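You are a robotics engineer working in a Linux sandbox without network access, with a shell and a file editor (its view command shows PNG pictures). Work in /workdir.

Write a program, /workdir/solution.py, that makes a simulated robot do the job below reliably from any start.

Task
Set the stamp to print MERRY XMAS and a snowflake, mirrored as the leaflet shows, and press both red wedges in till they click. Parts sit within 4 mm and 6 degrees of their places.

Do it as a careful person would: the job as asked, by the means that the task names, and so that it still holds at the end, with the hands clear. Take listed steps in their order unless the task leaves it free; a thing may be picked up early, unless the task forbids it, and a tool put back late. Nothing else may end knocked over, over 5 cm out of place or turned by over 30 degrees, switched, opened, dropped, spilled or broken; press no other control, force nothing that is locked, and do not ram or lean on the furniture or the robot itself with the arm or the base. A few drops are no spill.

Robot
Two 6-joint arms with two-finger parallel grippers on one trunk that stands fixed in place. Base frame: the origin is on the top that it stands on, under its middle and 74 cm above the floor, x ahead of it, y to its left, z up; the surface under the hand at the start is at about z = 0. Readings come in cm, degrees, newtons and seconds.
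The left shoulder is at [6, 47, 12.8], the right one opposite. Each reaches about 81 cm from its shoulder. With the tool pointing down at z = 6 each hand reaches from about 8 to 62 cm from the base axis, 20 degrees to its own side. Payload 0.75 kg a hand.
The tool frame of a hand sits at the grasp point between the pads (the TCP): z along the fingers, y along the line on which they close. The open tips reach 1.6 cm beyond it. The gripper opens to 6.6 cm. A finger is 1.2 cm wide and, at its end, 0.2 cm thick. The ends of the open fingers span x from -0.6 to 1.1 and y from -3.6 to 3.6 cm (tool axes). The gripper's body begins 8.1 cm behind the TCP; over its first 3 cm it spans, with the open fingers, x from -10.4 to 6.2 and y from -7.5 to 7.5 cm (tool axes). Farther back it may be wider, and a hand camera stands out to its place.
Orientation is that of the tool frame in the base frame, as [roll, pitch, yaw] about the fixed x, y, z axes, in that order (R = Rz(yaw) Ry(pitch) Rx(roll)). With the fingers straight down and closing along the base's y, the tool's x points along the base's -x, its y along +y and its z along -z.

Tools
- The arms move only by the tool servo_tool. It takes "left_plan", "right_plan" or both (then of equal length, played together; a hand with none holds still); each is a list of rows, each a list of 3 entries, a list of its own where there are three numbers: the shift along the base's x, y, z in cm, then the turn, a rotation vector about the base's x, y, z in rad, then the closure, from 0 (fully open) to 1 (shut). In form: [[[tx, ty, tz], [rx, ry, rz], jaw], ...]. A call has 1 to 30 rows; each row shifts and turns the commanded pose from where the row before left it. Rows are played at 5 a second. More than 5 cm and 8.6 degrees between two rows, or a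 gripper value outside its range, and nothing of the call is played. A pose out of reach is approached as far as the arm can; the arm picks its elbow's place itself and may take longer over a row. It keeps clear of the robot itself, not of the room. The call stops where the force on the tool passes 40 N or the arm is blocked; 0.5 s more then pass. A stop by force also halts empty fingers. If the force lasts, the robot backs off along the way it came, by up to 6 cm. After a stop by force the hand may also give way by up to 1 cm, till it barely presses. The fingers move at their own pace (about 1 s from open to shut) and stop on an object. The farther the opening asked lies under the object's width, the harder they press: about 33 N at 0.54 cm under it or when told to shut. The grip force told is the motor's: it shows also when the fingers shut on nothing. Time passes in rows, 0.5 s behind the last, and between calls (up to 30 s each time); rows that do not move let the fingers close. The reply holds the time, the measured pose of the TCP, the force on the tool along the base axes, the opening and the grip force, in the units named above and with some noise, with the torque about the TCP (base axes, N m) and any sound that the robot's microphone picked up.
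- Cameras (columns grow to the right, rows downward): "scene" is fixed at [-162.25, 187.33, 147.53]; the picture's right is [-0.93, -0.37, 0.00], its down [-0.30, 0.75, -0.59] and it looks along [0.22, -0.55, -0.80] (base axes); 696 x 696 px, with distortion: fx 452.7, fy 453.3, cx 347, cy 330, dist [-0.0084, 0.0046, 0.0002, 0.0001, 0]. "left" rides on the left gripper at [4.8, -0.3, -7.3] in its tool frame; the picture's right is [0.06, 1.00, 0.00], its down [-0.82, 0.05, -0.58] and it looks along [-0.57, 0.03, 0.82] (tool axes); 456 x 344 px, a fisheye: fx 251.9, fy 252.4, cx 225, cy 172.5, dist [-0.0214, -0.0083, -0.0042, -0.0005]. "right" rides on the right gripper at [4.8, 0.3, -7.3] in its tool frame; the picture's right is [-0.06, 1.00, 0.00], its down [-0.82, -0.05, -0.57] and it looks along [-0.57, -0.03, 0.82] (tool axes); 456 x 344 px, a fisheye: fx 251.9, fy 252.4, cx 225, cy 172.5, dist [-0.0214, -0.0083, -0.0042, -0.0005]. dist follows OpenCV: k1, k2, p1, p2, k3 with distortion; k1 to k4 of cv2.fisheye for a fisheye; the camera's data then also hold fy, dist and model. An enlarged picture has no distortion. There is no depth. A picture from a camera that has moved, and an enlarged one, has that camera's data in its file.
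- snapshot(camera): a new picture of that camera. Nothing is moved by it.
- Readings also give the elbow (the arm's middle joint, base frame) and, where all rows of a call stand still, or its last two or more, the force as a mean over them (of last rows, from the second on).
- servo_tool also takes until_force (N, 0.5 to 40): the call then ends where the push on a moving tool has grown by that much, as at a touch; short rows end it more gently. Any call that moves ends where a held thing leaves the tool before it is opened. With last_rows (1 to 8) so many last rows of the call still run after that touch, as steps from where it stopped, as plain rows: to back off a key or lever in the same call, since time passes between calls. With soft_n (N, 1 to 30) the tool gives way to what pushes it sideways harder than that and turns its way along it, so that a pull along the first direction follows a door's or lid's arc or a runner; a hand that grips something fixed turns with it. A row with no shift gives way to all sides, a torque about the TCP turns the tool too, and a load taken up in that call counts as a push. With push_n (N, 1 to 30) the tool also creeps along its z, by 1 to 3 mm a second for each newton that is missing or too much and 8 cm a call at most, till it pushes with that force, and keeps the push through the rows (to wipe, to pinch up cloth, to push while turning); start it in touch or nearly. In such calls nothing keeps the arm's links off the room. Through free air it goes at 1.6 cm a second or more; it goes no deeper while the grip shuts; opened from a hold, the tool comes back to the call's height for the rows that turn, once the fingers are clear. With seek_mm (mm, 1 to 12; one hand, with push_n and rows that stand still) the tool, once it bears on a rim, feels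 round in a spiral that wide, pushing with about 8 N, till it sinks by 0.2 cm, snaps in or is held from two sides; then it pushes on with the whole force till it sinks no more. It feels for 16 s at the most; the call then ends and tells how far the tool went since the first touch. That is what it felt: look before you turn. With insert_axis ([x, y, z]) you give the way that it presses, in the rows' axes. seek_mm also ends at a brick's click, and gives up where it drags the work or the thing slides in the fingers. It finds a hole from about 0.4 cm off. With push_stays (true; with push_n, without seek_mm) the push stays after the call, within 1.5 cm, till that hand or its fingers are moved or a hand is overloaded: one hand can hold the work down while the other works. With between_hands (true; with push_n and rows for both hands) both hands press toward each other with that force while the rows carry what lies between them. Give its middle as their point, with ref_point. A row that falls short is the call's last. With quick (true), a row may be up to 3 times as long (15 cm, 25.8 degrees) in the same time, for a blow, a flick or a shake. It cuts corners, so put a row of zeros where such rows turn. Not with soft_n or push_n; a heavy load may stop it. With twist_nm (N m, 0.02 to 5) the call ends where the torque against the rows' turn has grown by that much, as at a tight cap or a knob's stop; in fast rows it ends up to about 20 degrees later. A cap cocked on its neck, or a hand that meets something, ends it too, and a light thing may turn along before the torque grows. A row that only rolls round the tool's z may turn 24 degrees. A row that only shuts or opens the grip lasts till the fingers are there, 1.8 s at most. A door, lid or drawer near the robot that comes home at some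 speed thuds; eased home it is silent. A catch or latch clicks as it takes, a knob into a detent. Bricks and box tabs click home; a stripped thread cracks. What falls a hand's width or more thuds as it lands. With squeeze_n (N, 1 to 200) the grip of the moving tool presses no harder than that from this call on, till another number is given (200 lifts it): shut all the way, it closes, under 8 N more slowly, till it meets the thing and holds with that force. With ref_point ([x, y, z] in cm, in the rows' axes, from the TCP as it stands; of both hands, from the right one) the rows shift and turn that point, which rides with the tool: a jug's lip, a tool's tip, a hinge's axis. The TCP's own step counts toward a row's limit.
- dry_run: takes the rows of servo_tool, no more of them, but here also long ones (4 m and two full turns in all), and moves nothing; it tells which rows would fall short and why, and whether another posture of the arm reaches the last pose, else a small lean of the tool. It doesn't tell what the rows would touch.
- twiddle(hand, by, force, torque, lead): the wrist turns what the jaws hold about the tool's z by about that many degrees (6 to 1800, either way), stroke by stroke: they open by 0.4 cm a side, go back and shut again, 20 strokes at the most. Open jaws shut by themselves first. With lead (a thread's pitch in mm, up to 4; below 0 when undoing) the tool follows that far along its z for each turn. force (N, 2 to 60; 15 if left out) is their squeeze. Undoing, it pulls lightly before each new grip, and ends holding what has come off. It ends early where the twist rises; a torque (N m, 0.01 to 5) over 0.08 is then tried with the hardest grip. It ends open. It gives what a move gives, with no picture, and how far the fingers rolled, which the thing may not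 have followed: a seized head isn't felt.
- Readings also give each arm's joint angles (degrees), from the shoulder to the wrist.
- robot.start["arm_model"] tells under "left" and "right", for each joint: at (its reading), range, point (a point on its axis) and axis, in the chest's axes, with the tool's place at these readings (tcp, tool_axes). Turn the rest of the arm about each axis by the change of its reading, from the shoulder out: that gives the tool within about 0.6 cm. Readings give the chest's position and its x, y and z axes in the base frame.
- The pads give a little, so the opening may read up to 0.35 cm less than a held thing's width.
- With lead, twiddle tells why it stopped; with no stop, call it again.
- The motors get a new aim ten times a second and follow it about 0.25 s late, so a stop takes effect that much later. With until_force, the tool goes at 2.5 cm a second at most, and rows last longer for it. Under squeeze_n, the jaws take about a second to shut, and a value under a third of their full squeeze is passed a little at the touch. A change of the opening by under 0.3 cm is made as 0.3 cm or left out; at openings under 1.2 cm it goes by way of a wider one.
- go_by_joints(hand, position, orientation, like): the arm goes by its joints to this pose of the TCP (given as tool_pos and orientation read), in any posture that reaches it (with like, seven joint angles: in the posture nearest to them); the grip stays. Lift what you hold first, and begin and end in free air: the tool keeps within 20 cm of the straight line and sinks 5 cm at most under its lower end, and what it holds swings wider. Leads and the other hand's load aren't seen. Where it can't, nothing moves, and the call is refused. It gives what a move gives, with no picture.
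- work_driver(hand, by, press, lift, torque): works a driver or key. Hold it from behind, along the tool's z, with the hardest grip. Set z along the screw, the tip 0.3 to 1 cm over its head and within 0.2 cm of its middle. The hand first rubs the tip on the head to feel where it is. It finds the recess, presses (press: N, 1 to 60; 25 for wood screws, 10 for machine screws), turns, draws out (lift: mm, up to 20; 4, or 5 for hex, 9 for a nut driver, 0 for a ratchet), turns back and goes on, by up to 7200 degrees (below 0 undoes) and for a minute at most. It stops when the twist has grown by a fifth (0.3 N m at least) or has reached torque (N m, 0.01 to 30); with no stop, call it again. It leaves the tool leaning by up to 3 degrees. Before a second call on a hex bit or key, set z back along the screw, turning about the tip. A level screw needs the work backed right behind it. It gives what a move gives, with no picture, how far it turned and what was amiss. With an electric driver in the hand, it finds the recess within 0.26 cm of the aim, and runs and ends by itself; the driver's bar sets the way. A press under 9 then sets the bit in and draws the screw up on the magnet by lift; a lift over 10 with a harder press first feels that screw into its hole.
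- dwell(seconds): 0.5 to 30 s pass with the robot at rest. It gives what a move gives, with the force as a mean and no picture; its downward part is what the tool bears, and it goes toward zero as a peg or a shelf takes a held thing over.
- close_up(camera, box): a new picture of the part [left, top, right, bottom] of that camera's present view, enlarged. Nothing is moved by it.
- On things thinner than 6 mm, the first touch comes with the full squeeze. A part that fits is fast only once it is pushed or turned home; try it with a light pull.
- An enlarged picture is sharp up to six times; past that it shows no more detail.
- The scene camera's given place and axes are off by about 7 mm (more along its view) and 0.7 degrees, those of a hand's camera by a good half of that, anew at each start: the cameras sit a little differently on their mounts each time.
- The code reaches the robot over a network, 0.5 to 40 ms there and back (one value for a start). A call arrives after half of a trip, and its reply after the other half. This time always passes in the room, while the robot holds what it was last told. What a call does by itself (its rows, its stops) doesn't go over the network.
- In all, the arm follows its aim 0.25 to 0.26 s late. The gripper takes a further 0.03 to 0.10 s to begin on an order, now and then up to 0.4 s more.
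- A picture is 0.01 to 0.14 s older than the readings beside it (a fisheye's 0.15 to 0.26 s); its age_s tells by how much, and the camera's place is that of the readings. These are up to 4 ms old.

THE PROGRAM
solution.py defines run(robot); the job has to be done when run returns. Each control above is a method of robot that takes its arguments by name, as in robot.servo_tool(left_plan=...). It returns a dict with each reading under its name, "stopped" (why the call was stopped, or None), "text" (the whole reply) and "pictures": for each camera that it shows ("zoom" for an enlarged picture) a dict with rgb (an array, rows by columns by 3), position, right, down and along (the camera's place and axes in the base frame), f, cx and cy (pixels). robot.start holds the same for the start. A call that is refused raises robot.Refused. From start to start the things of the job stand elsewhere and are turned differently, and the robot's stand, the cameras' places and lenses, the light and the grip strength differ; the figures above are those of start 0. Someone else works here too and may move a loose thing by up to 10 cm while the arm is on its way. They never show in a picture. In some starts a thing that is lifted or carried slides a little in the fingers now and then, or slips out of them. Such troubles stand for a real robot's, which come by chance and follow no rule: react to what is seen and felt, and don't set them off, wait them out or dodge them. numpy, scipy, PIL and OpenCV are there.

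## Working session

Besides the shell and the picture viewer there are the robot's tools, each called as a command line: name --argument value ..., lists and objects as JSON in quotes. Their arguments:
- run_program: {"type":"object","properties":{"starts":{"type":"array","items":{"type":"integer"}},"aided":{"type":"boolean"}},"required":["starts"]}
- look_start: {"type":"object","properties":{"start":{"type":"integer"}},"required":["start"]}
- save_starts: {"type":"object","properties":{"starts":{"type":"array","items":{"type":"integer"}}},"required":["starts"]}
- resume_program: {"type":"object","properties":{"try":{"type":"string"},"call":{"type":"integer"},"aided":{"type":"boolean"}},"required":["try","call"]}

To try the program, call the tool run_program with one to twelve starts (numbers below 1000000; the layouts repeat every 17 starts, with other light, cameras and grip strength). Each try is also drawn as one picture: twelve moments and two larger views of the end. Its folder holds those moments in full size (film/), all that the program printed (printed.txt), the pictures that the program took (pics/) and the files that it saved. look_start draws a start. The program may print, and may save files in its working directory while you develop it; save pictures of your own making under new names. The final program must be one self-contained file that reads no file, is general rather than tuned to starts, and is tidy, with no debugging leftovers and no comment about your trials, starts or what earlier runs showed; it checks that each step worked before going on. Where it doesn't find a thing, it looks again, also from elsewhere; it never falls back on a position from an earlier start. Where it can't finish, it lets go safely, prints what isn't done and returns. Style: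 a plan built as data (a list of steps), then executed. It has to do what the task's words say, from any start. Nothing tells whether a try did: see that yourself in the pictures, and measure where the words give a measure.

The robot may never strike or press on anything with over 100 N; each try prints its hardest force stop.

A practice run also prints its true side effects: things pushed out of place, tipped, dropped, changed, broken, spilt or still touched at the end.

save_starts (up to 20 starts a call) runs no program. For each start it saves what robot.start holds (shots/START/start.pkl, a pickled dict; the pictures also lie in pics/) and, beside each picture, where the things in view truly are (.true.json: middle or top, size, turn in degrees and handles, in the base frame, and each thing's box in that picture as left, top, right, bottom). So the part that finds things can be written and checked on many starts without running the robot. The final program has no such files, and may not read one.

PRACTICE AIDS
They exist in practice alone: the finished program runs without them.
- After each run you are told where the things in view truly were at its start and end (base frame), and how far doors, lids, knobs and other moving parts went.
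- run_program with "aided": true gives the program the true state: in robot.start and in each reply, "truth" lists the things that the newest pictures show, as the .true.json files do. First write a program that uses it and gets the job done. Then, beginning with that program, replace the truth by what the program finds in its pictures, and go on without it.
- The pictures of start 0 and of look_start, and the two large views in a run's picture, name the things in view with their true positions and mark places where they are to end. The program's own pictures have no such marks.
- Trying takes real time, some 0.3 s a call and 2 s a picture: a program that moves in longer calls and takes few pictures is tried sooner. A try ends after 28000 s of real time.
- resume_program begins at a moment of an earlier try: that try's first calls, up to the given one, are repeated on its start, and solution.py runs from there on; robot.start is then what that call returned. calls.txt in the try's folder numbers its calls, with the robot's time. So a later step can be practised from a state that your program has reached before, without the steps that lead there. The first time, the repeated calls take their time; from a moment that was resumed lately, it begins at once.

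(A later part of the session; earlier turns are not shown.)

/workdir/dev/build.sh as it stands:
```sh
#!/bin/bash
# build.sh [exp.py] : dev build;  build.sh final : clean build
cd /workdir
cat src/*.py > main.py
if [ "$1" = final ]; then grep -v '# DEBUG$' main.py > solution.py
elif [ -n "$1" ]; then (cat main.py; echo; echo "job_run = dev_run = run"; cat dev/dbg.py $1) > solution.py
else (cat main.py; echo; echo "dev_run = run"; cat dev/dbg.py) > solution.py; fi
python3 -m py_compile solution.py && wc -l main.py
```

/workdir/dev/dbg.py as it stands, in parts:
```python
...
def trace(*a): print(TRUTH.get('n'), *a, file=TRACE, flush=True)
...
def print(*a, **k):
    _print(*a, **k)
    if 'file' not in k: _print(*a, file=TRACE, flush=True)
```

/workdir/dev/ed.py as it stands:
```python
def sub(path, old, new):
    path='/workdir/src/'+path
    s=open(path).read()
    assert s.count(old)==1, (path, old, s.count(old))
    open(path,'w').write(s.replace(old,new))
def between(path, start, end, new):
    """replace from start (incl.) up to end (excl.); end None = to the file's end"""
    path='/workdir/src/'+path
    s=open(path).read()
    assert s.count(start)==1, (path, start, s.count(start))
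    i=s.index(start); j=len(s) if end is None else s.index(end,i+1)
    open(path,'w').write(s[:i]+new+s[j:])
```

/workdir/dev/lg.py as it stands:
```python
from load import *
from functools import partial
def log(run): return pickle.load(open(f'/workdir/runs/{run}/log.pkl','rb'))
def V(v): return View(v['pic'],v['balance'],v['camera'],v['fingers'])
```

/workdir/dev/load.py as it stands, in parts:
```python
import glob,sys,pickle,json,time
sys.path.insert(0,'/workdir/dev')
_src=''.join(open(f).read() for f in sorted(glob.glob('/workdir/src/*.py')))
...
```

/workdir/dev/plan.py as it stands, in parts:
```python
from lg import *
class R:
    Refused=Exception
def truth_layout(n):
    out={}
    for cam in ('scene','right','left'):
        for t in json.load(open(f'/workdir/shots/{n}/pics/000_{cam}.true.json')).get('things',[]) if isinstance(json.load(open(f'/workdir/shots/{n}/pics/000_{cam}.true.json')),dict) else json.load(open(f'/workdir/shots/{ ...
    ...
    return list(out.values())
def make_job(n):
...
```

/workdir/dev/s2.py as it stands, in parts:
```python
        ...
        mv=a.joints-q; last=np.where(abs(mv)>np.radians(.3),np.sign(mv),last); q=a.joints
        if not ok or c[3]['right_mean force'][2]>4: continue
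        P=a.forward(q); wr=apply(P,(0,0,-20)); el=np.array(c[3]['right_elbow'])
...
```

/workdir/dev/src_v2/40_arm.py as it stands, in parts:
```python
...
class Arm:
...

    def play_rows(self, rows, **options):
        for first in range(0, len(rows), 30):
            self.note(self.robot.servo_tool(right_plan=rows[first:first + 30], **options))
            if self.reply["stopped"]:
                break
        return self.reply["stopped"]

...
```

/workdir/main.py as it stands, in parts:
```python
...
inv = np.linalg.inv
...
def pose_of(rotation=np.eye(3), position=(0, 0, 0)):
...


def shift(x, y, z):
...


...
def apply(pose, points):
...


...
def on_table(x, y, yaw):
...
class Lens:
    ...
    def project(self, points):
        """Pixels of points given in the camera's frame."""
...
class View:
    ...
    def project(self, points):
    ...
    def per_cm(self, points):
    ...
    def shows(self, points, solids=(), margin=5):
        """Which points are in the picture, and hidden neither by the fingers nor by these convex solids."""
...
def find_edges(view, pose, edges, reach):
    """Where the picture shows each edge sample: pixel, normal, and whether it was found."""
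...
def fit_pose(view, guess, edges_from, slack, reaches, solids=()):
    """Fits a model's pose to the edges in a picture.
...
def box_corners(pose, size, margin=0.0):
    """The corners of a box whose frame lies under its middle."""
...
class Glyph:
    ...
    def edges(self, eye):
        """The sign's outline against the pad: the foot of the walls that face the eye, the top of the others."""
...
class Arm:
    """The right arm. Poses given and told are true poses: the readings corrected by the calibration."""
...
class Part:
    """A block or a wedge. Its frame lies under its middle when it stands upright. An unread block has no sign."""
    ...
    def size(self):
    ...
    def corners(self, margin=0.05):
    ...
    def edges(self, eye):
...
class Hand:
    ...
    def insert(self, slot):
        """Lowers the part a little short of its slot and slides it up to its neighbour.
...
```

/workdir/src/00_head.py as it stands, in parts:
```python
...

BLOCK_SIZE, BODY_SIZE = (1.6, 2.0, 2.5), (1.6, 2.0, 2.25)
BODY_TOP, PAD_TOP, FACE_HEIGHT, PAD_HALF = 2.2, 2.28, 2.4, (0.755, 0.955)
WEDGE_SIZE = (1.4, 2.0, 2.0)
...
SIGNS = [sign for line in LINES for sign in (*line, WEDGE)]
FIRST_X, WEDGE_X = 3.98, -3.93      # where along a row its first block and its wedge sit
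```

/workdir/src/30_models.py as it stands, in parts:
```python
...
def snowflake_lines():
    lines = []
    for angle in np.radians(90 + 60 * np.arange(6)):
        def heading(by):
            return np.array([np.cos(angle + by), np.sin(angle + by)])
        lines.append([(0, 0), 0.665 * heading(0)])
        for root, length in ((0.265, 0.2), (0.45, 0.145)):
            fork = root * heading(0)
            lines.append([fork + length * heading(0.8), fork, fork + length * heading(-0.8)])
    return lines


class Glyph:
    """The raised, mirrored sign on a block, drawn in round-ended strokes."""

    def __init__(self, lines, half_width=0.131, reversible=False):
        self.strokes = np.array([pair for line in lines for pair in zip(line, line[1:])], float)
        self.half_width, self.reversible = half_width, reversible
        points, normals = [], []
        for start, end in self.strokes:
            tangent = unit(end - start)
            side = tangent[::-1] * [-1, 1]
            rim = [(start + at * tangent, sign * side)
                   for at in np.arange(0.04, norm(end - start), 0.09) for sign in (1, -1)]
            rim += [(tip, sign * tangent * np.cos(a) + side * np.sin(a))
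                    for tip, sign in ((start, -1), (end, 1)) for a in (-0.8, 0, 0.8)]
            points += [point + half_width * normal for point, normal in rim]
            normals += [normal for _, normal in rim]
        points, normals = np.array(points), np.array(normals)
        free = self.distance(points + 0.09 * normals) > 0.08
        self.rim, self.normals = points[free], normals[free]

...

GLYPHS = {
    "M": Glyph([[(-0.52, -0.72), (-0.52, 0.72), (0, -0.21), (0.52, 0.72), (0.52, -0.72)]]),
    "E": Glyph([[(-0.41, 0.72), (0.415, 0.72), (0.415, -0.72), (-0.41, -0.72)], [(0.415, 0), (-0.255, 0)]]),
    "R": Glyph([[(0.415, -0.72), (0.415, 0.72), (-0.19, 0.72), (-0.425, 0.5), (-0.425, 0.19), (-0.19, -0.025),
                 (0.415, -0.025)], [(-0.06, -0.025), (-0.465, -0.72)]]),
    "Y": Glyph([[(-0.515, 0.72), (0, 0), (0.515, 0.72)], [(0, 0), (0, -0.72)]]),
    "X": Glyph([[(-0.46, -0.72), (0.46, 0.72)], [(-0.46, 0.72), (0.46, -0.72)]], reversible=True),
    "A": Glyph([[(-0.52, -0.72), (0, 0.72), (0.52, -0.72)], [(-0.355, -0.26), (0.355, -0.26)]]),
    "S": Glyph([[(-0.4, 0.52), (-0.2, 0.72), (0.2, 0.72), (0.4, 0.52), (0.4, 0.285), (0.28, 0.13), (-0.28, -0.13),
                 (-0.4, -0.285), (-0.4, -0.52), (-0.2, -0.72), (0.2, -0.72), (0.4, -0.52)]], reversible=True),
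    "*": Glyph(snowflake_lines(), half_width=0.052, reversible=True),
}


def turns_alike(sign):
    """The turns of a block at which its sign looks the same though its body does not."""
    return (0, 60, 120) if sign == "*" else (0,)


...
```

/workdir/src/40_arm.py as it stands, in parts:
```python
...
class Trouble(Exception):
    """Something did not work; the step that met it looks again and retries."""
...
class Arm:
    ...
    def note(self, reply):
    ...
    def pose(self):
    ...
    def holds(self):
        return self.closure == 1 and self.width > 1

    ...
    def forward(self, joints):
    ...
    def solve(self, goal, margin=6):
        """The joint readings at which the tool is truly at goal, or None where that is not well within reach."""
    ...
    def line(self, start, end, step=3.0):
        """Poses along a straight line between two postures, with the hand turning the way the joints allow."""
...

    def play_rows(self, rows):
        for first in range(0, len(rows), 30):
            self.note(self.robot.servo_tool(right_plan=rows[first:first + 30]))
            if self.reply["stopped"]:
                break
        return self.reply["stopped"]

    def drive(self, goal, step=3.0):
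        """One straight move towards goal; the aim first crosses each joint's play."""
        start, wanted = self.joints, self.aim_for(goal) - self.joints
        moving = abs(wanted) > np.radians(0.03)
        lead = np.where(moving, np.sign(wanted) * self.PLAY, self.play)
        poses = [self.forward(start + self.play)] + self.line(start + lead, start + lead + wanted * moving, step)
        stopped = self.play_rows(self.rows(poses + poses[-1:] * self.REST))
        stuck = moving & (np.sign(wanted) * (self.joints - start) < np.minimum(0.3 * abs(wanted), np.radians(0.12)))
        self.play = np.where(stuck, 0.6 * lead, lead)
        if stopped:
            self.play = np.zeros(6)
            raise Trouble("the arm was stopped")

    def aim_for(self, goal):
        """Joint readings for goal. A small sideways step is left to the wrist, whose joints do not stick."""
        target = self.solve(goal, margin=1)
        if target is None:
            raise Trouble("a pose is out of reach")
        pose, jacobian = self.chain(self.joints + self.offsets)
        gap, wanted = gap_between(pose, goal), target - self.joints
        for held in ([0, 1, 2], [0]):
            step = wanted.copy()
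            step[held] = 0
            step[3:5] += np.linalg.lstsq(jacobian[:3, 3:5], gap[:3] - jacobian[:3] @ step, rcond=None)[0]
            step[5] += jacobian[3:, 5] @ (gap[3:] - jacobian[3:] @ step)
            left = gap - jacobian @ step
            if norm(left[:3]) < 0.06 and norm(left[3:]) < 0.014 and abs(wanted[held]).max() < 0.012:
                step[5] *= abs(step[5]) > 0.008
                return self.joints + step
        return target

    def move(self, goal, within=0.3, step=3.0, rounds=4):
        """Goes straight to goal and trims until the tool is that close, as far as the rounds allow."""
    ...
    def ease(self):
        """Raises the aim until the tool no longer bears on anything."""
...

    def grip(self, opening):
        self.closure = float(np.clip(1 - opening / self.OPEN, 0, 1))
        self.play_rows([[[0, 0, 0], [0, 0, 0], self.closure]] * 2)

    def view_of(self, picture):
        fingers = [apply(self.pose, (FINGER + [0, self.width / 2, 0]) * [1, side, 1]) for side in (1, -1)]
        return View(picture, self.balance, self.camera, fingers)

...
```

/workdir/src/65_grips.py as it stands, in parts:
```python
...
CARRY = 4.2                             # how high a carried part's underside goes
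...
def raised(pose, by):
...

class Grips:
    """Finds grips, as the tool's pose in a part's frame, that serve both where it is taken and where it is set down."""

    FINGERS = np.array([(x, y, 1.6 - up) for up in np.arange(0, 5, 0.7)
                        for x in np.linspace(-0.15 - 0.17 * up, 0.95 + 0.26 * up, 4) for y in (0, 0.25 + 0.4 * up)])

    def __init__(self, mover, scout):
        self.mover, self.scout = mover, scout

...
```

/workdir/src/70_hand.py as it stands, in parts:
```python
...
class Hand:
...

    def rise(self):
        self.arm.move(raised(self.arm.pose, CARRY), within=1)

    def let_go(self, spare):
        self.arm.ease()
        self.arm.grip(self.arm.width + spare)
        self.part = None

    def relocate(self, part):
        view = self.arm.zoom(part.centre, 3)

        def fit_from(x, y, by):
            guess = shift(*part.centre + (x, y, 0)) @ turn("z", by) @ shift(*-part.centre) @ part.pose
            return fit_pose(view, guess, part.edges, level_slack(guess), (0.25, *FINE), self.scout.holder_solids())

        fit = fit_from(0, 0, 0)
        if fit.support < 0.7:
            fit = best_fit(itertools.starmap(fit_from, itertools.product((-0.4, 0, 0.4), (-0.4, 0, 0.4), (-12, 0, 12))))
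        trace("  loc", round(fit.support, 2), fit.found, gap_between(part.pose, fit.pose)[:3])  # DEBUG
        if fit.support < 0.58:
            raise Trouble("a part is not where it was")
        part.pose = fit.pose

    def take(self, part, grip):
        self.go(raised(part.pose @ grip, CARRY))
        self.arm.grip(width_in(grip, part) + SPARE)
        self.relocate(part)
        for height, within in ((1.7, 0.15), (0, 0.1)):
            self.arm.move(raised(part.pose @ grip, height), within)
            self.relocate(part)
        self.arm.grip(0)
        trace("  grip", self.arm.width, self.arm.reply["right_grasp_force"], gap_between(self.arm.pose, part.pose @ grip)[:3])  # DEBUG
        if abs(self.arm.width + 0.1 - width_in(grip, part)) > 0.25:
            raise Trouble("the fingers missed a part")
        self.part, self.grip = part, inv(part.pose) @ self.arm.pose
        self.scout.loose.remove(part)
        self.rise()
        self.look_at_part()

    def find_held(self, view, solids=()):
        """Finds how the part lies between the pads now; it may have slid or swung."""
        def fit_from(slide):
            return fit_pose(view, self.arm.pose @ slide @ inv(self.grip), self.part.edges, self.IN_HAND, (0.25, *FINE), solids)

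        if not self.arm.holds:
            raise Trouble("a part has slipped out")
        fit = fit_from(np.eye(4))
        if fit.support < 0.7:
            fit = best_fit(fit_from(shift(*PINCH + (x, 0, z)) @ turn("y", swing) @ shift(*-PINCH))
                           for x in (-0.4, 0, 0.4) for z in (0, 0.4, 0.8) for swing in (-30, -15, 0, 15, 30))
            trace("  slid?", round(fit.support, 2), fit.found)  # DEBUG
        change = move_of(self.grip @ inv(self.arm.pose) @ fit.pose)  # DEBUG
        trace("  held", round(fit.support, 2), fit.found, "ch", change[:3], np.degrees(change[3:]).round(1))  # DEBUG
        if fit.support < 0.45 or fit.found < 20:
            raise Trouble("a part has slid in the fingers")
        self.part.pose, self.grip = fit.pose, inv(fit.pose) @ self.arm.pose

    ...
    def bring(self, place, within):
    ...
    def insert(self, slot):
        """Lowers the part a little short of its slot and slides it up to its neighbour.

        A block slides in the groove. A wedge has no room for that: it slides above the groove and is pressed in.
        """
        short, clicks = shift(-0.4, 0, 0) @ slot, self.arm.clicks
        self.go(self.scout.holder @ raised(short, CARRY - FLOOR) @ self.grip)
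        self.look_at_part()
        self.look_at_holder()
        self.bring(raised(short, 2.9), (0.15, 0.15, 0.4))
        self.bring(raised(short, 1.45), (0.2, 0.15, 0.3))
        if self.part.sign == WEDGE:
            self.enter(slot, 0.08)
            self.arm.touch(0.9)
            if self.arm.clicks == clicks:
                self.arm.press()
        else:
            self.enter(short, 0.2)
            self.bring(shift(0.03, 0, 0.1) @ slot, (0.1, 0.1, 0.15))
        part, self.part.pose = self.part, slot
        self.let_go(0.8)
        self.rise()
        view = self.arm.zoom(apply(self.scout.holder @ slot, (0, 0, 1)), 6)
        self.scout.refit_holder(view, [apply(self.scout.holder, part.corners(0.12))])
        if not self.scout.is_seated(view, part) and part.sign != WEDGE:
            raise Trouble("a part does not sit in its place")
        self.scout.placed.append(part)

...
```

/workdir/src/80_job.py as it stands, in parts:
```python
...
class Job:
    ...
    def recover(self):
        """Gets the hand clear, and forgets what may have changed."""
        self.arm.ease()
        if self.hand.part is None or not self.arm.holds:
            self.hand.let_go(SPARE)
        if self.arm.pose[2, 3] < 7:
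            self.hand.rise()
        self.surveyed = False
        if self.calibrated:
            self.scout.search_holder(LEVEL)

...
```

```bash
cd /workdir && sed -i "s/if not ok or c\[3\]\['right_mean force'\]\[2\]>4/if not ok or a.push>4/" dev/s2.py && python3 dev/s2.py 016_start1 017_start0 017_start15 016_start6 015_start2
```

```text
016_start1 623 
start 0.0 355
  j0 |  0.16 0.09 (0.18) |  0.17 0.36 (0.20) |  0.13 0.34 (0.27) |  0.11 0.36 (0.45) | -0.49 0.38 (0.43)
  j1 | -0.70 0.61 (0.40) | -1.07 0.92 (0.41) | -0.13 0.71 (0.49) |  0.01 0.59 (0.35) |  0.74 0.38 (0.36)
  j2 | -0.09 0.50 (0.32) |  0.16 0.40 (0.93) | -0.56 0.90 (0.99) | -0.07 0.47 (0.72) | -0.25 0.46 (0.38)
  j3 |  0.25 0.51 (0.76) | -0.46 0.35 (0.26) | -0.27 0.02 (0.59) | -0.02 0.18 (0.97) |  0.83 0.07 (0.28)
  j4 | -0.00 0.04 (0.49) | -0.91 0.35 (0.77) | -0.01 0.26 (1.01) | -0.41 0.09 (0.51) | -0.91 0.10 (0.33)
  j5 |  0.14 0.18 (0.15) |  0.11 0.37 (0.31) | -0.08 0.13 (0.58) |  0.34 0.30 (1.51) | -0.99 0.25 (0.66)
start 1.0 322
  j0 | -0.15 0.26 (0.11) | -0.01 0.27 (0.37) | -0.26 0.20 (0.23) | -0.45 0.31 (0.20) | -0.52 0.65 (0.62)
  j1 | -1.03 0.79 (0.47) | -0.34 0.34 (0.58) | -0.22 0.71 (0.46) | -0.44 0.40 (0.55) |  0.01 0.59 (0.47)
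  j2 | -0.03 0.33 (0.49) | -0.42 0.08 (0.84) | -0.46 0.55 (0.81) | -0.15 0.59 (0.57) |  0.26 0.50 (0.27)
  j3 | -0.51 0.15 (0.22) |  0.00 0.50 (0.42) |  0.05 0.05 (0.21) | -0.06 0.30 (0.64) |  0.08 0.65 (0.72)
  j4 | -0.41 -0.05 (0.70) | -0.13 -0.05 (0.60) | -0.17 0.03 (0.79) | -0.36 0.04 (0.61) | -1.01 0.17 (1.02)
  j5 | -0.25 0.36 (0.34) | -0.32 0.28 (0.35) | -0.19 0.24 (0.30) | -0.10 0.29 (0.71) | -1.26 0.45 (1.11)
start 2.0 336
  j0 |                   |  0.33 0.32 (0.22) |  0.17 0.30 (0.22) |  0.27 0.28 (0.24) |  0.55 -0.02 (0.55)
  j1 |  0.02 0.66 (1.72) | -0.07 -0.10 (0.31) | -0.06 0.96 (0.63) |  0.92 0.33 (0.81) |  1.63 0.42 (0.78)
  j2 | -3.16 0.10 (1.97) |  0.19 0.61 (0.78) | -0.46 0.84 (0.85) | -0.61 0.28 (0.73) | -0.34 0.32 (0.47)
  j3 | -0.52 0.39 (0.17) | -0.52 0.20 (0.35) |  0.20 0.02 (0.62) | -0.16 0.10 (0.96) | -0.86 0.14 (1.61)
  j4 |  1.40 -0.08 (1.86) | -1.24 0.89 (1.27) | -2.05 0.12 (0.91) | -2.02 0.06 (0.80) | -2.22 -0.07 (0.79)
  j5 | -0.09 0.23 (0.20) | -0.18 0.21 (0.20) | -0.28 0.25 (0.58) | -0.18 0.12 (0.57) |  0.63 0.29 (1.63)
start 6.0 240
  j0 |  0.01 0.18 (0.44) |  0.33 0.19 (0.30) |  0.22 0.27 (0.46) | -0.01 0.32 (0.28) |  1.75 0.25 (0.00)
  j1 | -1.02 0.64 (0.76) | -0.86 0.24 (0.70) |  0.06 0.47 (0.49) | -0.02 0.48 (0.52) | -0.37 0.33 (0.35)
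  j2 |  0.99 0.40 (0.01) |  1.15 0.99 (1.10) | -0.81 0.45 (0.82) | -0.16 0.20 (0.75) | -0.05 0.45 (0.21)
  j3 |  0.19 0.78 (0.32) | -0.34 -0.03 (0.44) | -0.20 -0.05 (0.41) | -0.19 0.05 (1.04) | -1.11 0.11 (0.13)
  j4 | -0.34 0.20 (0.53) | -1.74 1.12 (1.47) |  0.29 0.12 (0.96) | -0.22 0.01 (1.08) |  0.01 0.13 (0.00)
  j5 |  0.20 0.24 (0.56) |  0.03 0.05 (0.05) |  0.33 0.22 (0.58) |  0.03 0.05 (1.14) | -0.18 1.20 (1.77)
start 15.0 449
  j0 |  0.30 0.09 (0.23) |  0.15 0.31 (0.15) |  0.46 0.32 (0.34) |  0.73 0.41 (0.16) |  1.04 0.30 (0.26)
  j1 | -1.18 1.29 (0.40) | -0.83 0.98 (0.53) | -0.17 0.61 (0.37) |  0.10 0.72 (0.44) |  0.25 0.38 (0.26)
  j2 |  0.49 1.38 (0.00) |  0.04 1.23 (1.09) | -0.60 0.41 (0.68) | -0.14 0.38 (0.75) |  0.39 0.38 (0.25)
  j3 | -0.10 0.25 (0.64) | -0.26 -0.04 (0.76) | -0.48 -0.23 (0.88) | -0.13 1.05 (1.22) | -0.32 1.10 (1.14)
  j4 |  0.55 0.19 (0.45) | -0.69 1.15 (1.03) |  0.02 0.07 (0.79) | -0.46 0.06 (0.49) | -1.51 0.32 (0.28)
  j5 |  0.14 0.36 (0.28) |  0.26 0.33 (0.66) |  0.88 0.12 (0.72) |  1.35 -0.05 (0.99) |  0.97 1.63 (1.13)
```

```bash
cd /workdir && cat > dev/s3.py <<'E'
import sys,glob; sys.path.insert(0,'dev')
from lg import *
rows=[]
for r in sys.argv[1:]:
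    L=log(r); F={c[0]:c[3].get('right_mean force') for c in L['calls']}
    D=L['drives']
    for d0,d1 in zip(D,D[1:]):
        if d1[0]-d0[0]>2 or any(F.get(d[0]) is None or F[d[0]][2]>4 for d in (d0,d1)): continue
        rows.append(np.degrees(np.r_[d0[2]-d0[1],d0[3]-d0[2],d1[2]-d1[1],d1[3]-d1[2],d1[1]]))
R=np.array(rows)
for j in range(6):
    w0,w1=R[:,j],R[:,12+j]; o0,o1=R[:,6+j]*np.sign(w0),R[:,18+j]*np.sign(w1)
    for lo,hi in ((0.03,4),(4,200)):
      for rv in (1,0):
        s=f'j{j} w0 {lo}-{hi} {"rev " if rv else "same"}'
        for a,b in ((-3,-.4),(-.4,-.1),(-.1,.1),(.1,.4),(.4,3)):
            m=(abs(w0)>lo)&(abs(w0)<=hi)&((w0*w1<0)==rv)&(abs(w1)>0.25)&(abs(w1)<4)&(o0>a)&(o0<=b)
            s+=' | %3d %5.2f -> %5.2f (%4.2f)'%(m.sum(),o0[m].mean(),o1[m].mean(),o1[m].std()) if m.sum()>1 else ' |                          '
        print(s)
E
python3 dev/s3.py 016_start0 016_start1 016_start6 016_start15 017_start0 017_start1 017_start6 017_start15
```

```text
j0 w0 0.03-4 rev  |                           |                           |   2  0.07 -> -0.09 (0.02) |                           |                          
j0 w0 0.03-4 same |   6 -0.70 ->  0.08 (0.15) |   3 -0.31 ->  0.16 (0.02) |                           |                           |                          
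j0 w0 4-200 rev  |                           |                           |                           |                           |  14  0.80 -> -0.08 (0.26)
j0 w0 4-200 same |  29 -1.07 ->  0.04 (0.17) |                           |                           |                           |                          
j1 w0 0.03-4 rev  |  13 -0.53 -> -0.56 (0.20) |  49 -0.22 -> -0.53 (0.21) |  38 -0.02 -> -0.45 (0.29) |  27  0.26 -> -0.26 (0.34) |  14  0.58 ->  0.17 (0.51)
j1 w0 0.03-4 same | 102 -0.66 -> -0.05 (0.26) | 131 -0.26 -> -0.03 (0.20) | 111  0.00 -> -0.06 (0.22) |  44  0.20 -> -0.06 (0.17) |   7  0.48 -> -0.10 (0.16)
j1 w0 4-200 rev  |                           |                           |                           |   6  0.34 ->  0.10 (0.41) |  44  1.13 ->  0.02 (0.62)
j1 w0 4-200 same |  14 -0.87 ->  0.08 (0.22) |   4 -0.26 -> -0.09 (0.19) |   2 -0.02 -> -0.22 (0.19) |   2  0.29 -> -0.29 (0.06) |                          
j2 w0 0.03-4 rev  |   2 -0.44 -> -0.11 (0.27) |  36 -0.20 -> -0.14 (0.25) |  50 -0.01 -> -0.09 (0.27) |  82  0.26 ->  0.00 (0.24) |  52  0.60 ->  0.14 (0.36)
j2 w0 0.03-4 same |  30 -1.01 ->  0.00 (0.45) |  84 -0.23 ->  0.17 (0.24) |  80 -0.01 ->  0.07 (0.23) |  58  0.22 ->  0.02 (0.21) |   7  0.69 -> -0.14 (0.11)
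j2 w0 4-200 rev  |                           |                           |                           |   4  0.29 ->  0.29 (0.46) |  18  1.04 ->  0.06 (0.62)
j2 w0 4-200 same |  36 -1.24 -> -0.09 (0.36) |   4 -0.33 ->  0.12 (0.24) |   4  0.01 ->  0.16 (0.14) |                           |   3  0.93 -> -0.73 (0.34)
j3 w0 0.03-4 rev  |   4 -0.68 -> -0.32 (0.09) |  26 -0.21 -> -0.27 (0.19) |  29 -0.00 -> -0.23 (0.25) |  51  0.26 -> -0.11 (0.34) |  34  1.19 -> -0.11 (0.19)
j3 w0 0.03-4 same |  44 -0.88 ->  0.02 (0.26) |  84 -0.24 ->  0.02 (0.23) |  31 -0.01 -> -0.13 (0.17) |  17  0.21 -> -0.17 (0.30) |                          
j3 w0 4-200 rev  |                           |                           |   5  0.03 -> -0.52 (0.33) |   6  0.22 -> -0.32 (0.17) |   2  1.18 -> -0.13 (0.06)
j3 w0 4-200 same |   5 -0.87 -> -0.22 (0.49) |   5 -0.19 ->  0.04 (0.38) |   2  0.01 ->  0.17 (0.13) |   4  0.29 -> -0.00 (0.26) |                          
j4 w0 0.03-4 rev  |   7 -0.52 -> -0.36 (0.32) |  18 -0.19 -> -0.22 (0.28) |  33  0.02 -> -0.02 (0.22) |  62  0.25 -> -0.05 (0.23) |  39  0.57 ->  0.14 (0.27)
j4 w0 0.03-4 same |  33 -0.69 ->  0.14 (0.28) | 122 -0.24 ->  0.12 (0.24) |  86 -0.01 ->  0.06 (0.24) |  80  0.22 -> -0.05 (0.23) |  14  0.48 -> -0.13 (0.16)
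j4 w0 4-200 rev  |                           |                           |                           |   4  0.32 -> -0.00 (0.08) |  11  0.93 -> -0.01 (0.43)
j4 w0 4-200 same |  45 -1.10 -> -0.07 (0.36) |  43 -0.26 ->  0.13 (0.24) |  20  0.00 ->  0.04 (0.25) |  12  0.21 -> -0.16 (0.24) |   4  0.49 -> -0.18 (0.11)
j5 w0 0.03-4 rev  |   3 -0.45 -> -0.37 (0.18) |   6 -0.19 -> -0.14 (0.41) |   6  0.01 -> -0.07 (0.31) |  17  0.27 -> -0.03 (0.27) |  16  0.70 ->  0.15 (0.32)
j5 w0 0.03-4 same |  14 -0.65 ->  0.42 (0.21) |   9 -0.31 ->  0.18 (0.21) |   4  0.00 ->  0.40 (0.34) |   3  0.25 -> -0.34 (0.27) |                          
j5 w0 4-200 rev  |                           |                           |                           |                           |  48  1.43 -> -0.05 (0.30)
j5 w0 4-200 same |  10 -1.17 ->  0.12 (0.22) |   2 -0.38 ->  0.02 (0.15) |                           |   5  0.23 -> -0.32 (0.21) |                          
```

```bash
cd /workdir && cat > dev/s4.py <<'E'
import sys,glob; sys.path.insert(0,'dev')
from plan import *
res={}
for r in sys.argv[1:]:
    L=log(r)
    for v,nx in zip(L['views'],L['views'][1:]):
        if v['who'][-2]!='insert': continue
        st=nx['state']
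        if len(st['placed'])<=len(v['state']['placed']): continue
        w=V(v); parts=[Part(s,p) for s,p,_ in st['placed']]
        H=st['holder']
        f=fit_pose(w,H,holder_edges,(0.4,0.4,0.4,0.02,0.02,0.02),COARSE,[apply(H,p.corners(.12)) for p in parts]); H=f.pose
        if f.found<100: continue
        for p in parts[-3:]:
            if p.sign==WEDGE: continue
            g=fit_pose(w,H@p.pose,p.edges,(0.5,0.5,0.5,0.01,0.01,0.03),(0.3,*FINE),[apply(H,box_corners(np.eye(4),HOLDER_SIZE))]+[apply(H,q.corners(.1)) for q in parts if q is not p])
            if g.support<.7 or g.found<45: continue
            P=inv(H)@g.pose; eye=apply(inv(H),w.eye); top=apply(P,(0,0,2.4))
            res.setdefault(p.sign,[]).append([P[2,3]-FLOOR,(eye[2]-top[2])/(eye[2]-3.0)-1,g.spread[2],f.spread[2],H[2,3]])
for k,a in res.items(): a=np.array(a); print(k,len(a),np.median(a,0).round(3).tolist(),a.std(0).round(3).tolist())
E
python3 dev/s4.py 016_start0 016_start1 016_start6 016_start15 017_start0 017_start1 017_start15
```

```text
(no output)
```

```bash
cd /workdir && python3 - <<'E'
import sys; sys.path.insert(0,'dev')
from lg import *
L=log('017_start0'); print({tuple(v['who']) for v in L['views']})
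E
sed -i "s/v\['who'\]\[-2\]!='insert'/v['who'][-1]!='insert'/" dev/s4.py; python3 dev/s4.py 016_start0 016_start1 016_start6 016_start15 017_start0 017_start1 017_start15
```

```text
{('enter', 'bring', 'step_to', 'look_at_holder'), ('set_part', 'fetch', 'take', 'look_at_part'), ('set_part', 'fetch', 'set_down', 'look_at_part'), ('insert', 'bring', 'step_to', 'look_at_holder'), ('run', 'attempt', 'free_holder', 'search_holder'), ('attempt', 'set_part', 'insert', 'look_at_holder'), ('insert', 'enter', 'step_to', 'look_at_holder'), ('run', 'run', 'attempt', 'get_bearings'), ('run', 'attempt', 'take_stock', 'survey'), ('run', 'run', 'attempt', 'inspect'), ('attempt', 'set_part', 'insert', 'look_at_part'), ('<module>', 'run', 'run', 'job_init'), ('attempt', 'set_part', 'fetch', 'examine'), ('set_part', 'fetch', 'take', 'relocate'), ('run', 'attempt', 'get_bearings', 'calibrate'), ('run', 'attempt', 'free_holder', 'shift_holder'), ('run', 'attempt', 'get_bearings', 'search_holder'), ('run', 'attempt', 'set_part', 'insert')}
M 21 [-0.418, 0.035, 0.121, 0.019, 0.008] [0.059, 0.005, 0.059, 0.003, 0.029]
E 21 [-0.383, 0.031, 0.1, 0.017, 0.016] [0.017, 0.002, 0.014, 0.002, 0.03]
R 35 [-0.409, 0.034, 0.16, 0.019, 0.015] [0.077, 0.006, 0.039, 0.005, 0.026]
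Y 7 [-0.268, 0.022, 0.167, 0.027, 0.015] [0.103, 0.009, 0.028, 0.004, 0.022]
X 8 [-0.386, 0.032, 0.167, 0.02, 0.016] [0.065, 0.005, 0.063, 0.002, 0.024]
A 13 [-0.259, 0.022, 0.18, 0.02, 0.022] [0.046, 0.003, 0.033, 0.003, 0.028]
S 8 [-0.426, 0.036, 0.093, 0.024, 0.047] [0.015, 0.002, 0.007, 0.004, 0.03]
* 4 [-0.247, 0.02, 0.178, 0.026, 0.057] [0.084, 0.007, 0.034, 0.0, 0.032]
```

```bash
cd /workdir && cat > dev/s5.py <<'E'
import sys,glob; sys.path.insert(0,'dev')
from plan import *
D={}
for r in sys.argv[1:]:
    L=log(r)
    for v,nx in zip(L['views'],L['views'][1:]):
        if v['who'][-1]!='insert': continue
        st=nx['state']
        if len(st['placed'])<=len(v['state']['placed']): continue
        w=V(v); parts=[Part(s,p) for s,p,_ in st['placed']]
        H=st['holder']
        f=fit_pose(w,H,holder_edges,(0.4,0.4,0.4,0.02,0.02,0.02),COARSE,[apply(H,p.corners(.12)) for p in parts]); H=f.pose
        if f.found<100: continue
        for p in parts[-4:]:
            if p.sign==WEDGE: continue
            sol=[apply(H,box_corners(np.eye(4),HOLDER_SIZE))]+[apply(H,q.corners(.1)) for q in parts if q is not p]
            g=fit_pose(w,H@p.pose,p.edges,(0.5,0.5,0.005,0.002,0.002,0.03),(0.3,*FINE),sol)
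            e=p.edges(apply(inv(g.pose),w.eye)); e=e[w.shows(apply(g.pose,e[:,:3]),sol)]
            if len(e)<30: continue
            px,nm,good=find_edges(w,g.pose,e,0.08)
            if good.sum()>30: D.setdefault(p.sign,[]).append((w,g.pose,e[good],px[good],nm[good]))
for sign,ds in D.items():
    # params: glyph sx, sy, grow, dx, dy, body grow x, y, then per view x,y,yaw
    def res(x):
        out=[]
        for i,(w,P,e,px,nm) in enumerate(ds):
            pts=e[:,:3].copy(); gl=e[:,9]==PAD
            pts[gl,:2]=pts[gl,:2]*(1+x[:2])-x[2]*e[gl,6:8]+x[3:5]; pts[~gl,:2]*=1+x[5:7]
            Q=P@on_table(*x[7+3*i:10+3*i])
            out.append(((w.project(apply(Q,pts))-px)*nm).sum(1)/w.per_cm(apply(Q,pts)))
        return np.r_[np.concatenate(out),x[:7]*0.05]
    s=least_squares(res,np.zeros(7+3*len(ds)),loss='soft_l1',f_scale=0.01)
    print(sign,len(ds),s.x[:7].round(3).tolist(),np.median(abs(res(0*s.x))).round(4),np.median(abs(s.fun)).round(4))
E
python3 dev/s5.py 016_start0 016_start1 016_start6 016_start15 017_start0 017_start1 017_start15
```

```text
M 42 [-0.031, -0.04, -0.004, 0.01, -0.001, -0.017, -0.01] 0.0079 0.0044
E 28 [-0.051, -0.03, -0.003, 0.002, -0.01, -0.023, -0.001] 0.0179 0.0034
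R 35 [-0.06, -0.037, -0.002, 0.012, -0.013, -0.025, -0.005] 0.0156 0.0051
Y 11 [-0.041, -0.04, -0.002, -0.004, -0.0, -0.032, -0.006] 0.0094 0.0027
X 12 [-0.027, -0.037, -0.006, -0.154, -0.004, -0.221, -0.018] 0.0088 0.0052
A 15 [-0.024, -0.023, -0.007, 0.006, -0.01, -0.029, -0.016] 0.0075 0.003
S 11 [-0.045, -0.036, -0.002, 0.021, -0.013, -0.0, -0.013] 0.0168 0.0046
* 7 [-0.022, -0.013, -0.022, 0.027, -0.004, 0.028, -0.027] 0.0166 0.0053
```

```bash
cd /workdir && python3 - <<'E'
import sys; sys.path.insert(0,'/workdir/dev')
from ed import *
between('30_models.py','GLYPHS = {','def turns_alike','''GLYPHS = {
    "M": Glyph([[(-0.5, -0.69), (-0.5, 0.69), (0, -0.2), (0.5, 0.69), (0.5, -0.69)]]),
    "E": Glyph([[(-0.395, 0.69), (0.395, 0.69), (0.395, -0.69), (-0.395, -0.69)], [(0.395, 0), (-0.245, 0)]]),
    "R": Glyph([[(0.395, -0.69), (0.395, 0.69), (-0.18, 0.69), (-0.395, 0.48), (-0.395, 0.185), (-0.18, -0.025),
                 (0.395, -0.025)], [(-0.05, -0.025), (-0.435, -0.69)]]),
    "Y": Glyph([[(-0.495, 0.69), (0, 0), (0.495, 0.69)], [(0, 0), (0, -0.69)]]),
    "X": Glyph([[(-0.445, -0.69), (0.445, 0.69)], [(-0.445, 0.69), (0.445, -0.69)]], reversible=True),
    "A": Glyph([[(-0.5, -0.69), (0, 0.69), (0.5, -0.69)], [(-0.345, -0.255), (0.345, -0.255)]]),
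    "S": Glyph([[(-0.385, 0.5), (-0.19, 0.69), (0.19, 0.69), (0.385, 0.5), (0.385, 0.275), (0.27, 0.125), (-0.27, -0.125),
                 (-0.385, -0.275), (-0.385, -0.5), (-0.19, -0.69), (0.19, -0.69), (0.385, -0.5)]], reversible=True),
    "*": Glyph(snowflake_lines(), half_width=0.045, reversible=True),
}


''')
sub('30_models.py','half_width=0.131','half_width=0.124')
sub('30_models.py','0.665 * heading(0)','0.645 * heading(0)')
sub('30_models.py','((0.265, 0.2), (0.45, 0.145))','((0.257, 0.195), (0.437, 0.14))')
sub('00_head.py','(1.6, 2.0, 2.5), (1.6, 2.0, 2.25)','(1.58, 1.98, 2.5), (1.58, 1.98, 2.25)')
sub('00_head.py','(0.755, 0.955)','(0.74, 0.945)')
sub('00_head.py','3.98, -3.93 ','3.95, -3.99 ')
# arm
between('40_arm.py','    def drive(self','    def aim_for','''    def drive(self, goal, step=3.0):
        """One straight move towards goal; the aim first crosses each joint's play, which in the shoulder grows with reach."""
        start, wanted = self.joints, self.aim_for(goal) - self.joints
        moving, way = abs(wanted) > np.radians(0.03), np.sign(wanted)
        play = self.PLAY * [1, np.interp(start[2], (1.0, 2.4), (1.9, 1.0)), 1, 1, 1, 1]
        lead = np.where(moving, way * play, self.play)
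        poses = [self.forward(start + self.play)] + self.line(start + lead, start + lead + wanted * moving, step)
        if self.play_rows(self.rows(poses + poses[-1:] * self.REST)):
            self.play = np.zeros(6)
            raise Trouble("the arm was stopped")
        went = way * (self.joints - start)
        stuck = moving & (went < np.minimum(0.3 * abs(wanted), np.radians(0.12)))
        overshoot = np.clip(went - abs(wanted), 0, 2 * play) * (moving & (abs(wanted) < np.radians(4)))
        self.play = np.where(stuck, 0.6 * lead, lead - 0.7 * way * overshoot)

''')
sub('40_arm.py','''    def play_rows(self, rows):
        for first in range(0, len(rows), 30):
            self.note(self.robot.servo_tool(right_plan=rows[first:first + 30]))''','''    def play_rows(self, rows, **options):
        for first in range(0, len(rows), 30):
            self.note(self.robot.servo_tool(right_plan=rows[first:first + 30], **options))''')
between('40_arm.py','    def grip(self','    def view_of','''    def grip(self, opening, squeeze=200):
        self.closure = float(np.clip(1 - opening / self.OPEN, 0, 1))
        self.play_rows(self.rows([np.eye(4)] * 4), squeeze_n=squeeze)

    def release(self, spare):
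        """Lessens the squeeze before the fingers open; a sudden release can flick a light part over."""
        for squeeze in (8, 2) * self.holds:
            self.grip(0, squeeze)
        self.grip(self.width + spare, 2)

''')
sub('40_arm.py','        return self.closure == 1 and self.width > 1','        return bool(self.closure == 1 and self.width > 1)')
# hand
between('70_hand.py','    def rise(self):','    def relocate','''    def rise(self):
        poses = [raised(self.arm.pose, by) for by in np.linspace(CARRY, 0, 5)]
        self.arm.move(next((pose for pose in poses if self.arm.solve(pose, 1) is not None), poses[0]), within=1)

    def let_go(self, spare):
        self.arm.ease()
        self.arm.release(spare)
        self.part = None

''')
sub('70_hand.py','self.part, self.grip = part, inv(part.pose) @ self.arm.pose','self.part, self.grip = part, pinched(inv(part.pose) @ self.arm.pose, part)')
sub('70_hand.py','if fit.support < 0.45 or fit.found < 20:','if fit.support < 0.55 or fit.found < 20:')
sub('70_hand.py','self.bring(shift(0.03, 0, 0.1) @ slot, (0.1, 0.1, 0.15))','self.bring(shift(0.03, 0, 0.1) @ slot, (0.17, 0.15, 0.2))')
sub('70_hand.py','self.arm.move(raised(part.pose @ grip, height), within)','self.arm.move(raised(part.pose @ grip, height), within, rounds=5)')
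sub('65_grips.py','class Grips:','''def pinched(grip, part):
    """The grip once the closing pads have squared the part up and brought it midway between them."""
    held, middle = inv(grip), np.array([0, 0, part.size[2] / 2])
    across = held[:3, :3] @ held[1, :3].round()
    square = Rotation.align_vectors([[0, 1, 0]], [across])[0].as_matrix()
    return inv(pose_of(square @ held[:3, :3], apply(held, middle) * [1, 0, 1]) @ shift(*-middle))


class Grips:''')
sub('80_job.py','self.arm.pose[2, 3] < 7:','self.arm.pose[2, 3] < 6.3:')
E
dev/build.sh; python3 dev/s4.py 016_start0 016_start1 016_start6 016_start15 017_start0 017_start1 017_start15
python3 - <<'E'
import sys; sys.path.insert(0,'/workdir/dev')
from lg import *
import re
for r in ('017_start0','017_start15'):
    L=log(r); ys=[]
    for v,nx in zip(L['views'],L['views'][1:]):
        if v['who'][-1]=='look_at_part' and nx['state']['held']:
            p=Part(nx['state']['held'][0],np.eye(4)); h=inv(nx['state']['grip']); ys.append([apply(h,(0,0,p.size[2]/2))[1], *np.degrees(np.arcsin((h[:3,:3]@h[1,:3].round())[[0,2]]))])
    print(np.mean(ys,0),np.std(ys,0))
E
```

```text
1606 main.py
M 15 [0.014, -0.001, 0.089, 0.02, 0.008] [0.022, 0.002, 0.034, 0.003, 0.028]
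E 21 [0.086, -0.007, 0.099, 0.017, 0.016] [0.026, 0.002, 0.013, 0.002, 0.03]
R 35 [-0.037, 0.003, 0.117, 0.019, 0.015] [0.072, 0.006, 0.024, 0.005, 0.026]
Y 7 [-0.037, 0.003, 0.105, 0.027, 0.015] [0.024, 0.002, 0.033, 0.004, 0.022]
X 8 [-0.092, 0.008, 0.143, 0.02, 0.016] [0.065, 0.005, 0.045, 0.002, 0.024]
A 14 [-0.069, 0.006, 0.144, 0.02, 0.024] [0.057, 0.005, 0.033, 0.003, 0.029]
S 8 [0.052, -0.004, 0.091, 0.024, 0.047] [0.017, 0.001, 0.01, 0.004, 0.03]
* 5 [-0.193, 0.016, 0.128, 0.026, 0.054] [0.037, 0.003, 0.022, 0.015, 0.028]
[-0.02 -0.2   0.07] [0.01 0.21 0.5 ]
[-0.01  0.16 -0.08] [0.01 0.19 0.56]
```

```bash
cd /workdir && python3 - <<'E'
import sys; sys.path.insert(0,'/workdir/dev')
from ed import *
sub('30_models.py','0.645 * heading(0)','0.635 * heading(0)')
sub('30_models.py','((0.257, 0.195), (0.437, 0.14))','((0.253, 0.19), (0.43, 0.138))')
E
dev/build.sh
cat > dev/ck.py <<'E'
"""ck.py RUN : judge each try of a run from its log (aided) and list troubles"""
import sys,glob,re; sys.path.insert(0,'/workdir/dev')
from lg import *
for d in sorted(glob.glob(f'/workdir/runs/{sys.argv[1]}_start*'),key=lambda d:int(d.split('start')[1])):
    t=open(d+'/trace.txt').read(); n=int(d.split('start')[1])
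    print(n,n%17,'OK ' if 'set and locked' in t else 'BAD', re.findall(r'time \S+ calls \d+',t), 'caught',t.count('caught'),'slid',t.count('slid?'),'moves',t.count('move to'),'presses',t.count(' press '),'troubles',t.count('While'))
E
```

```text
1606 main.py
```

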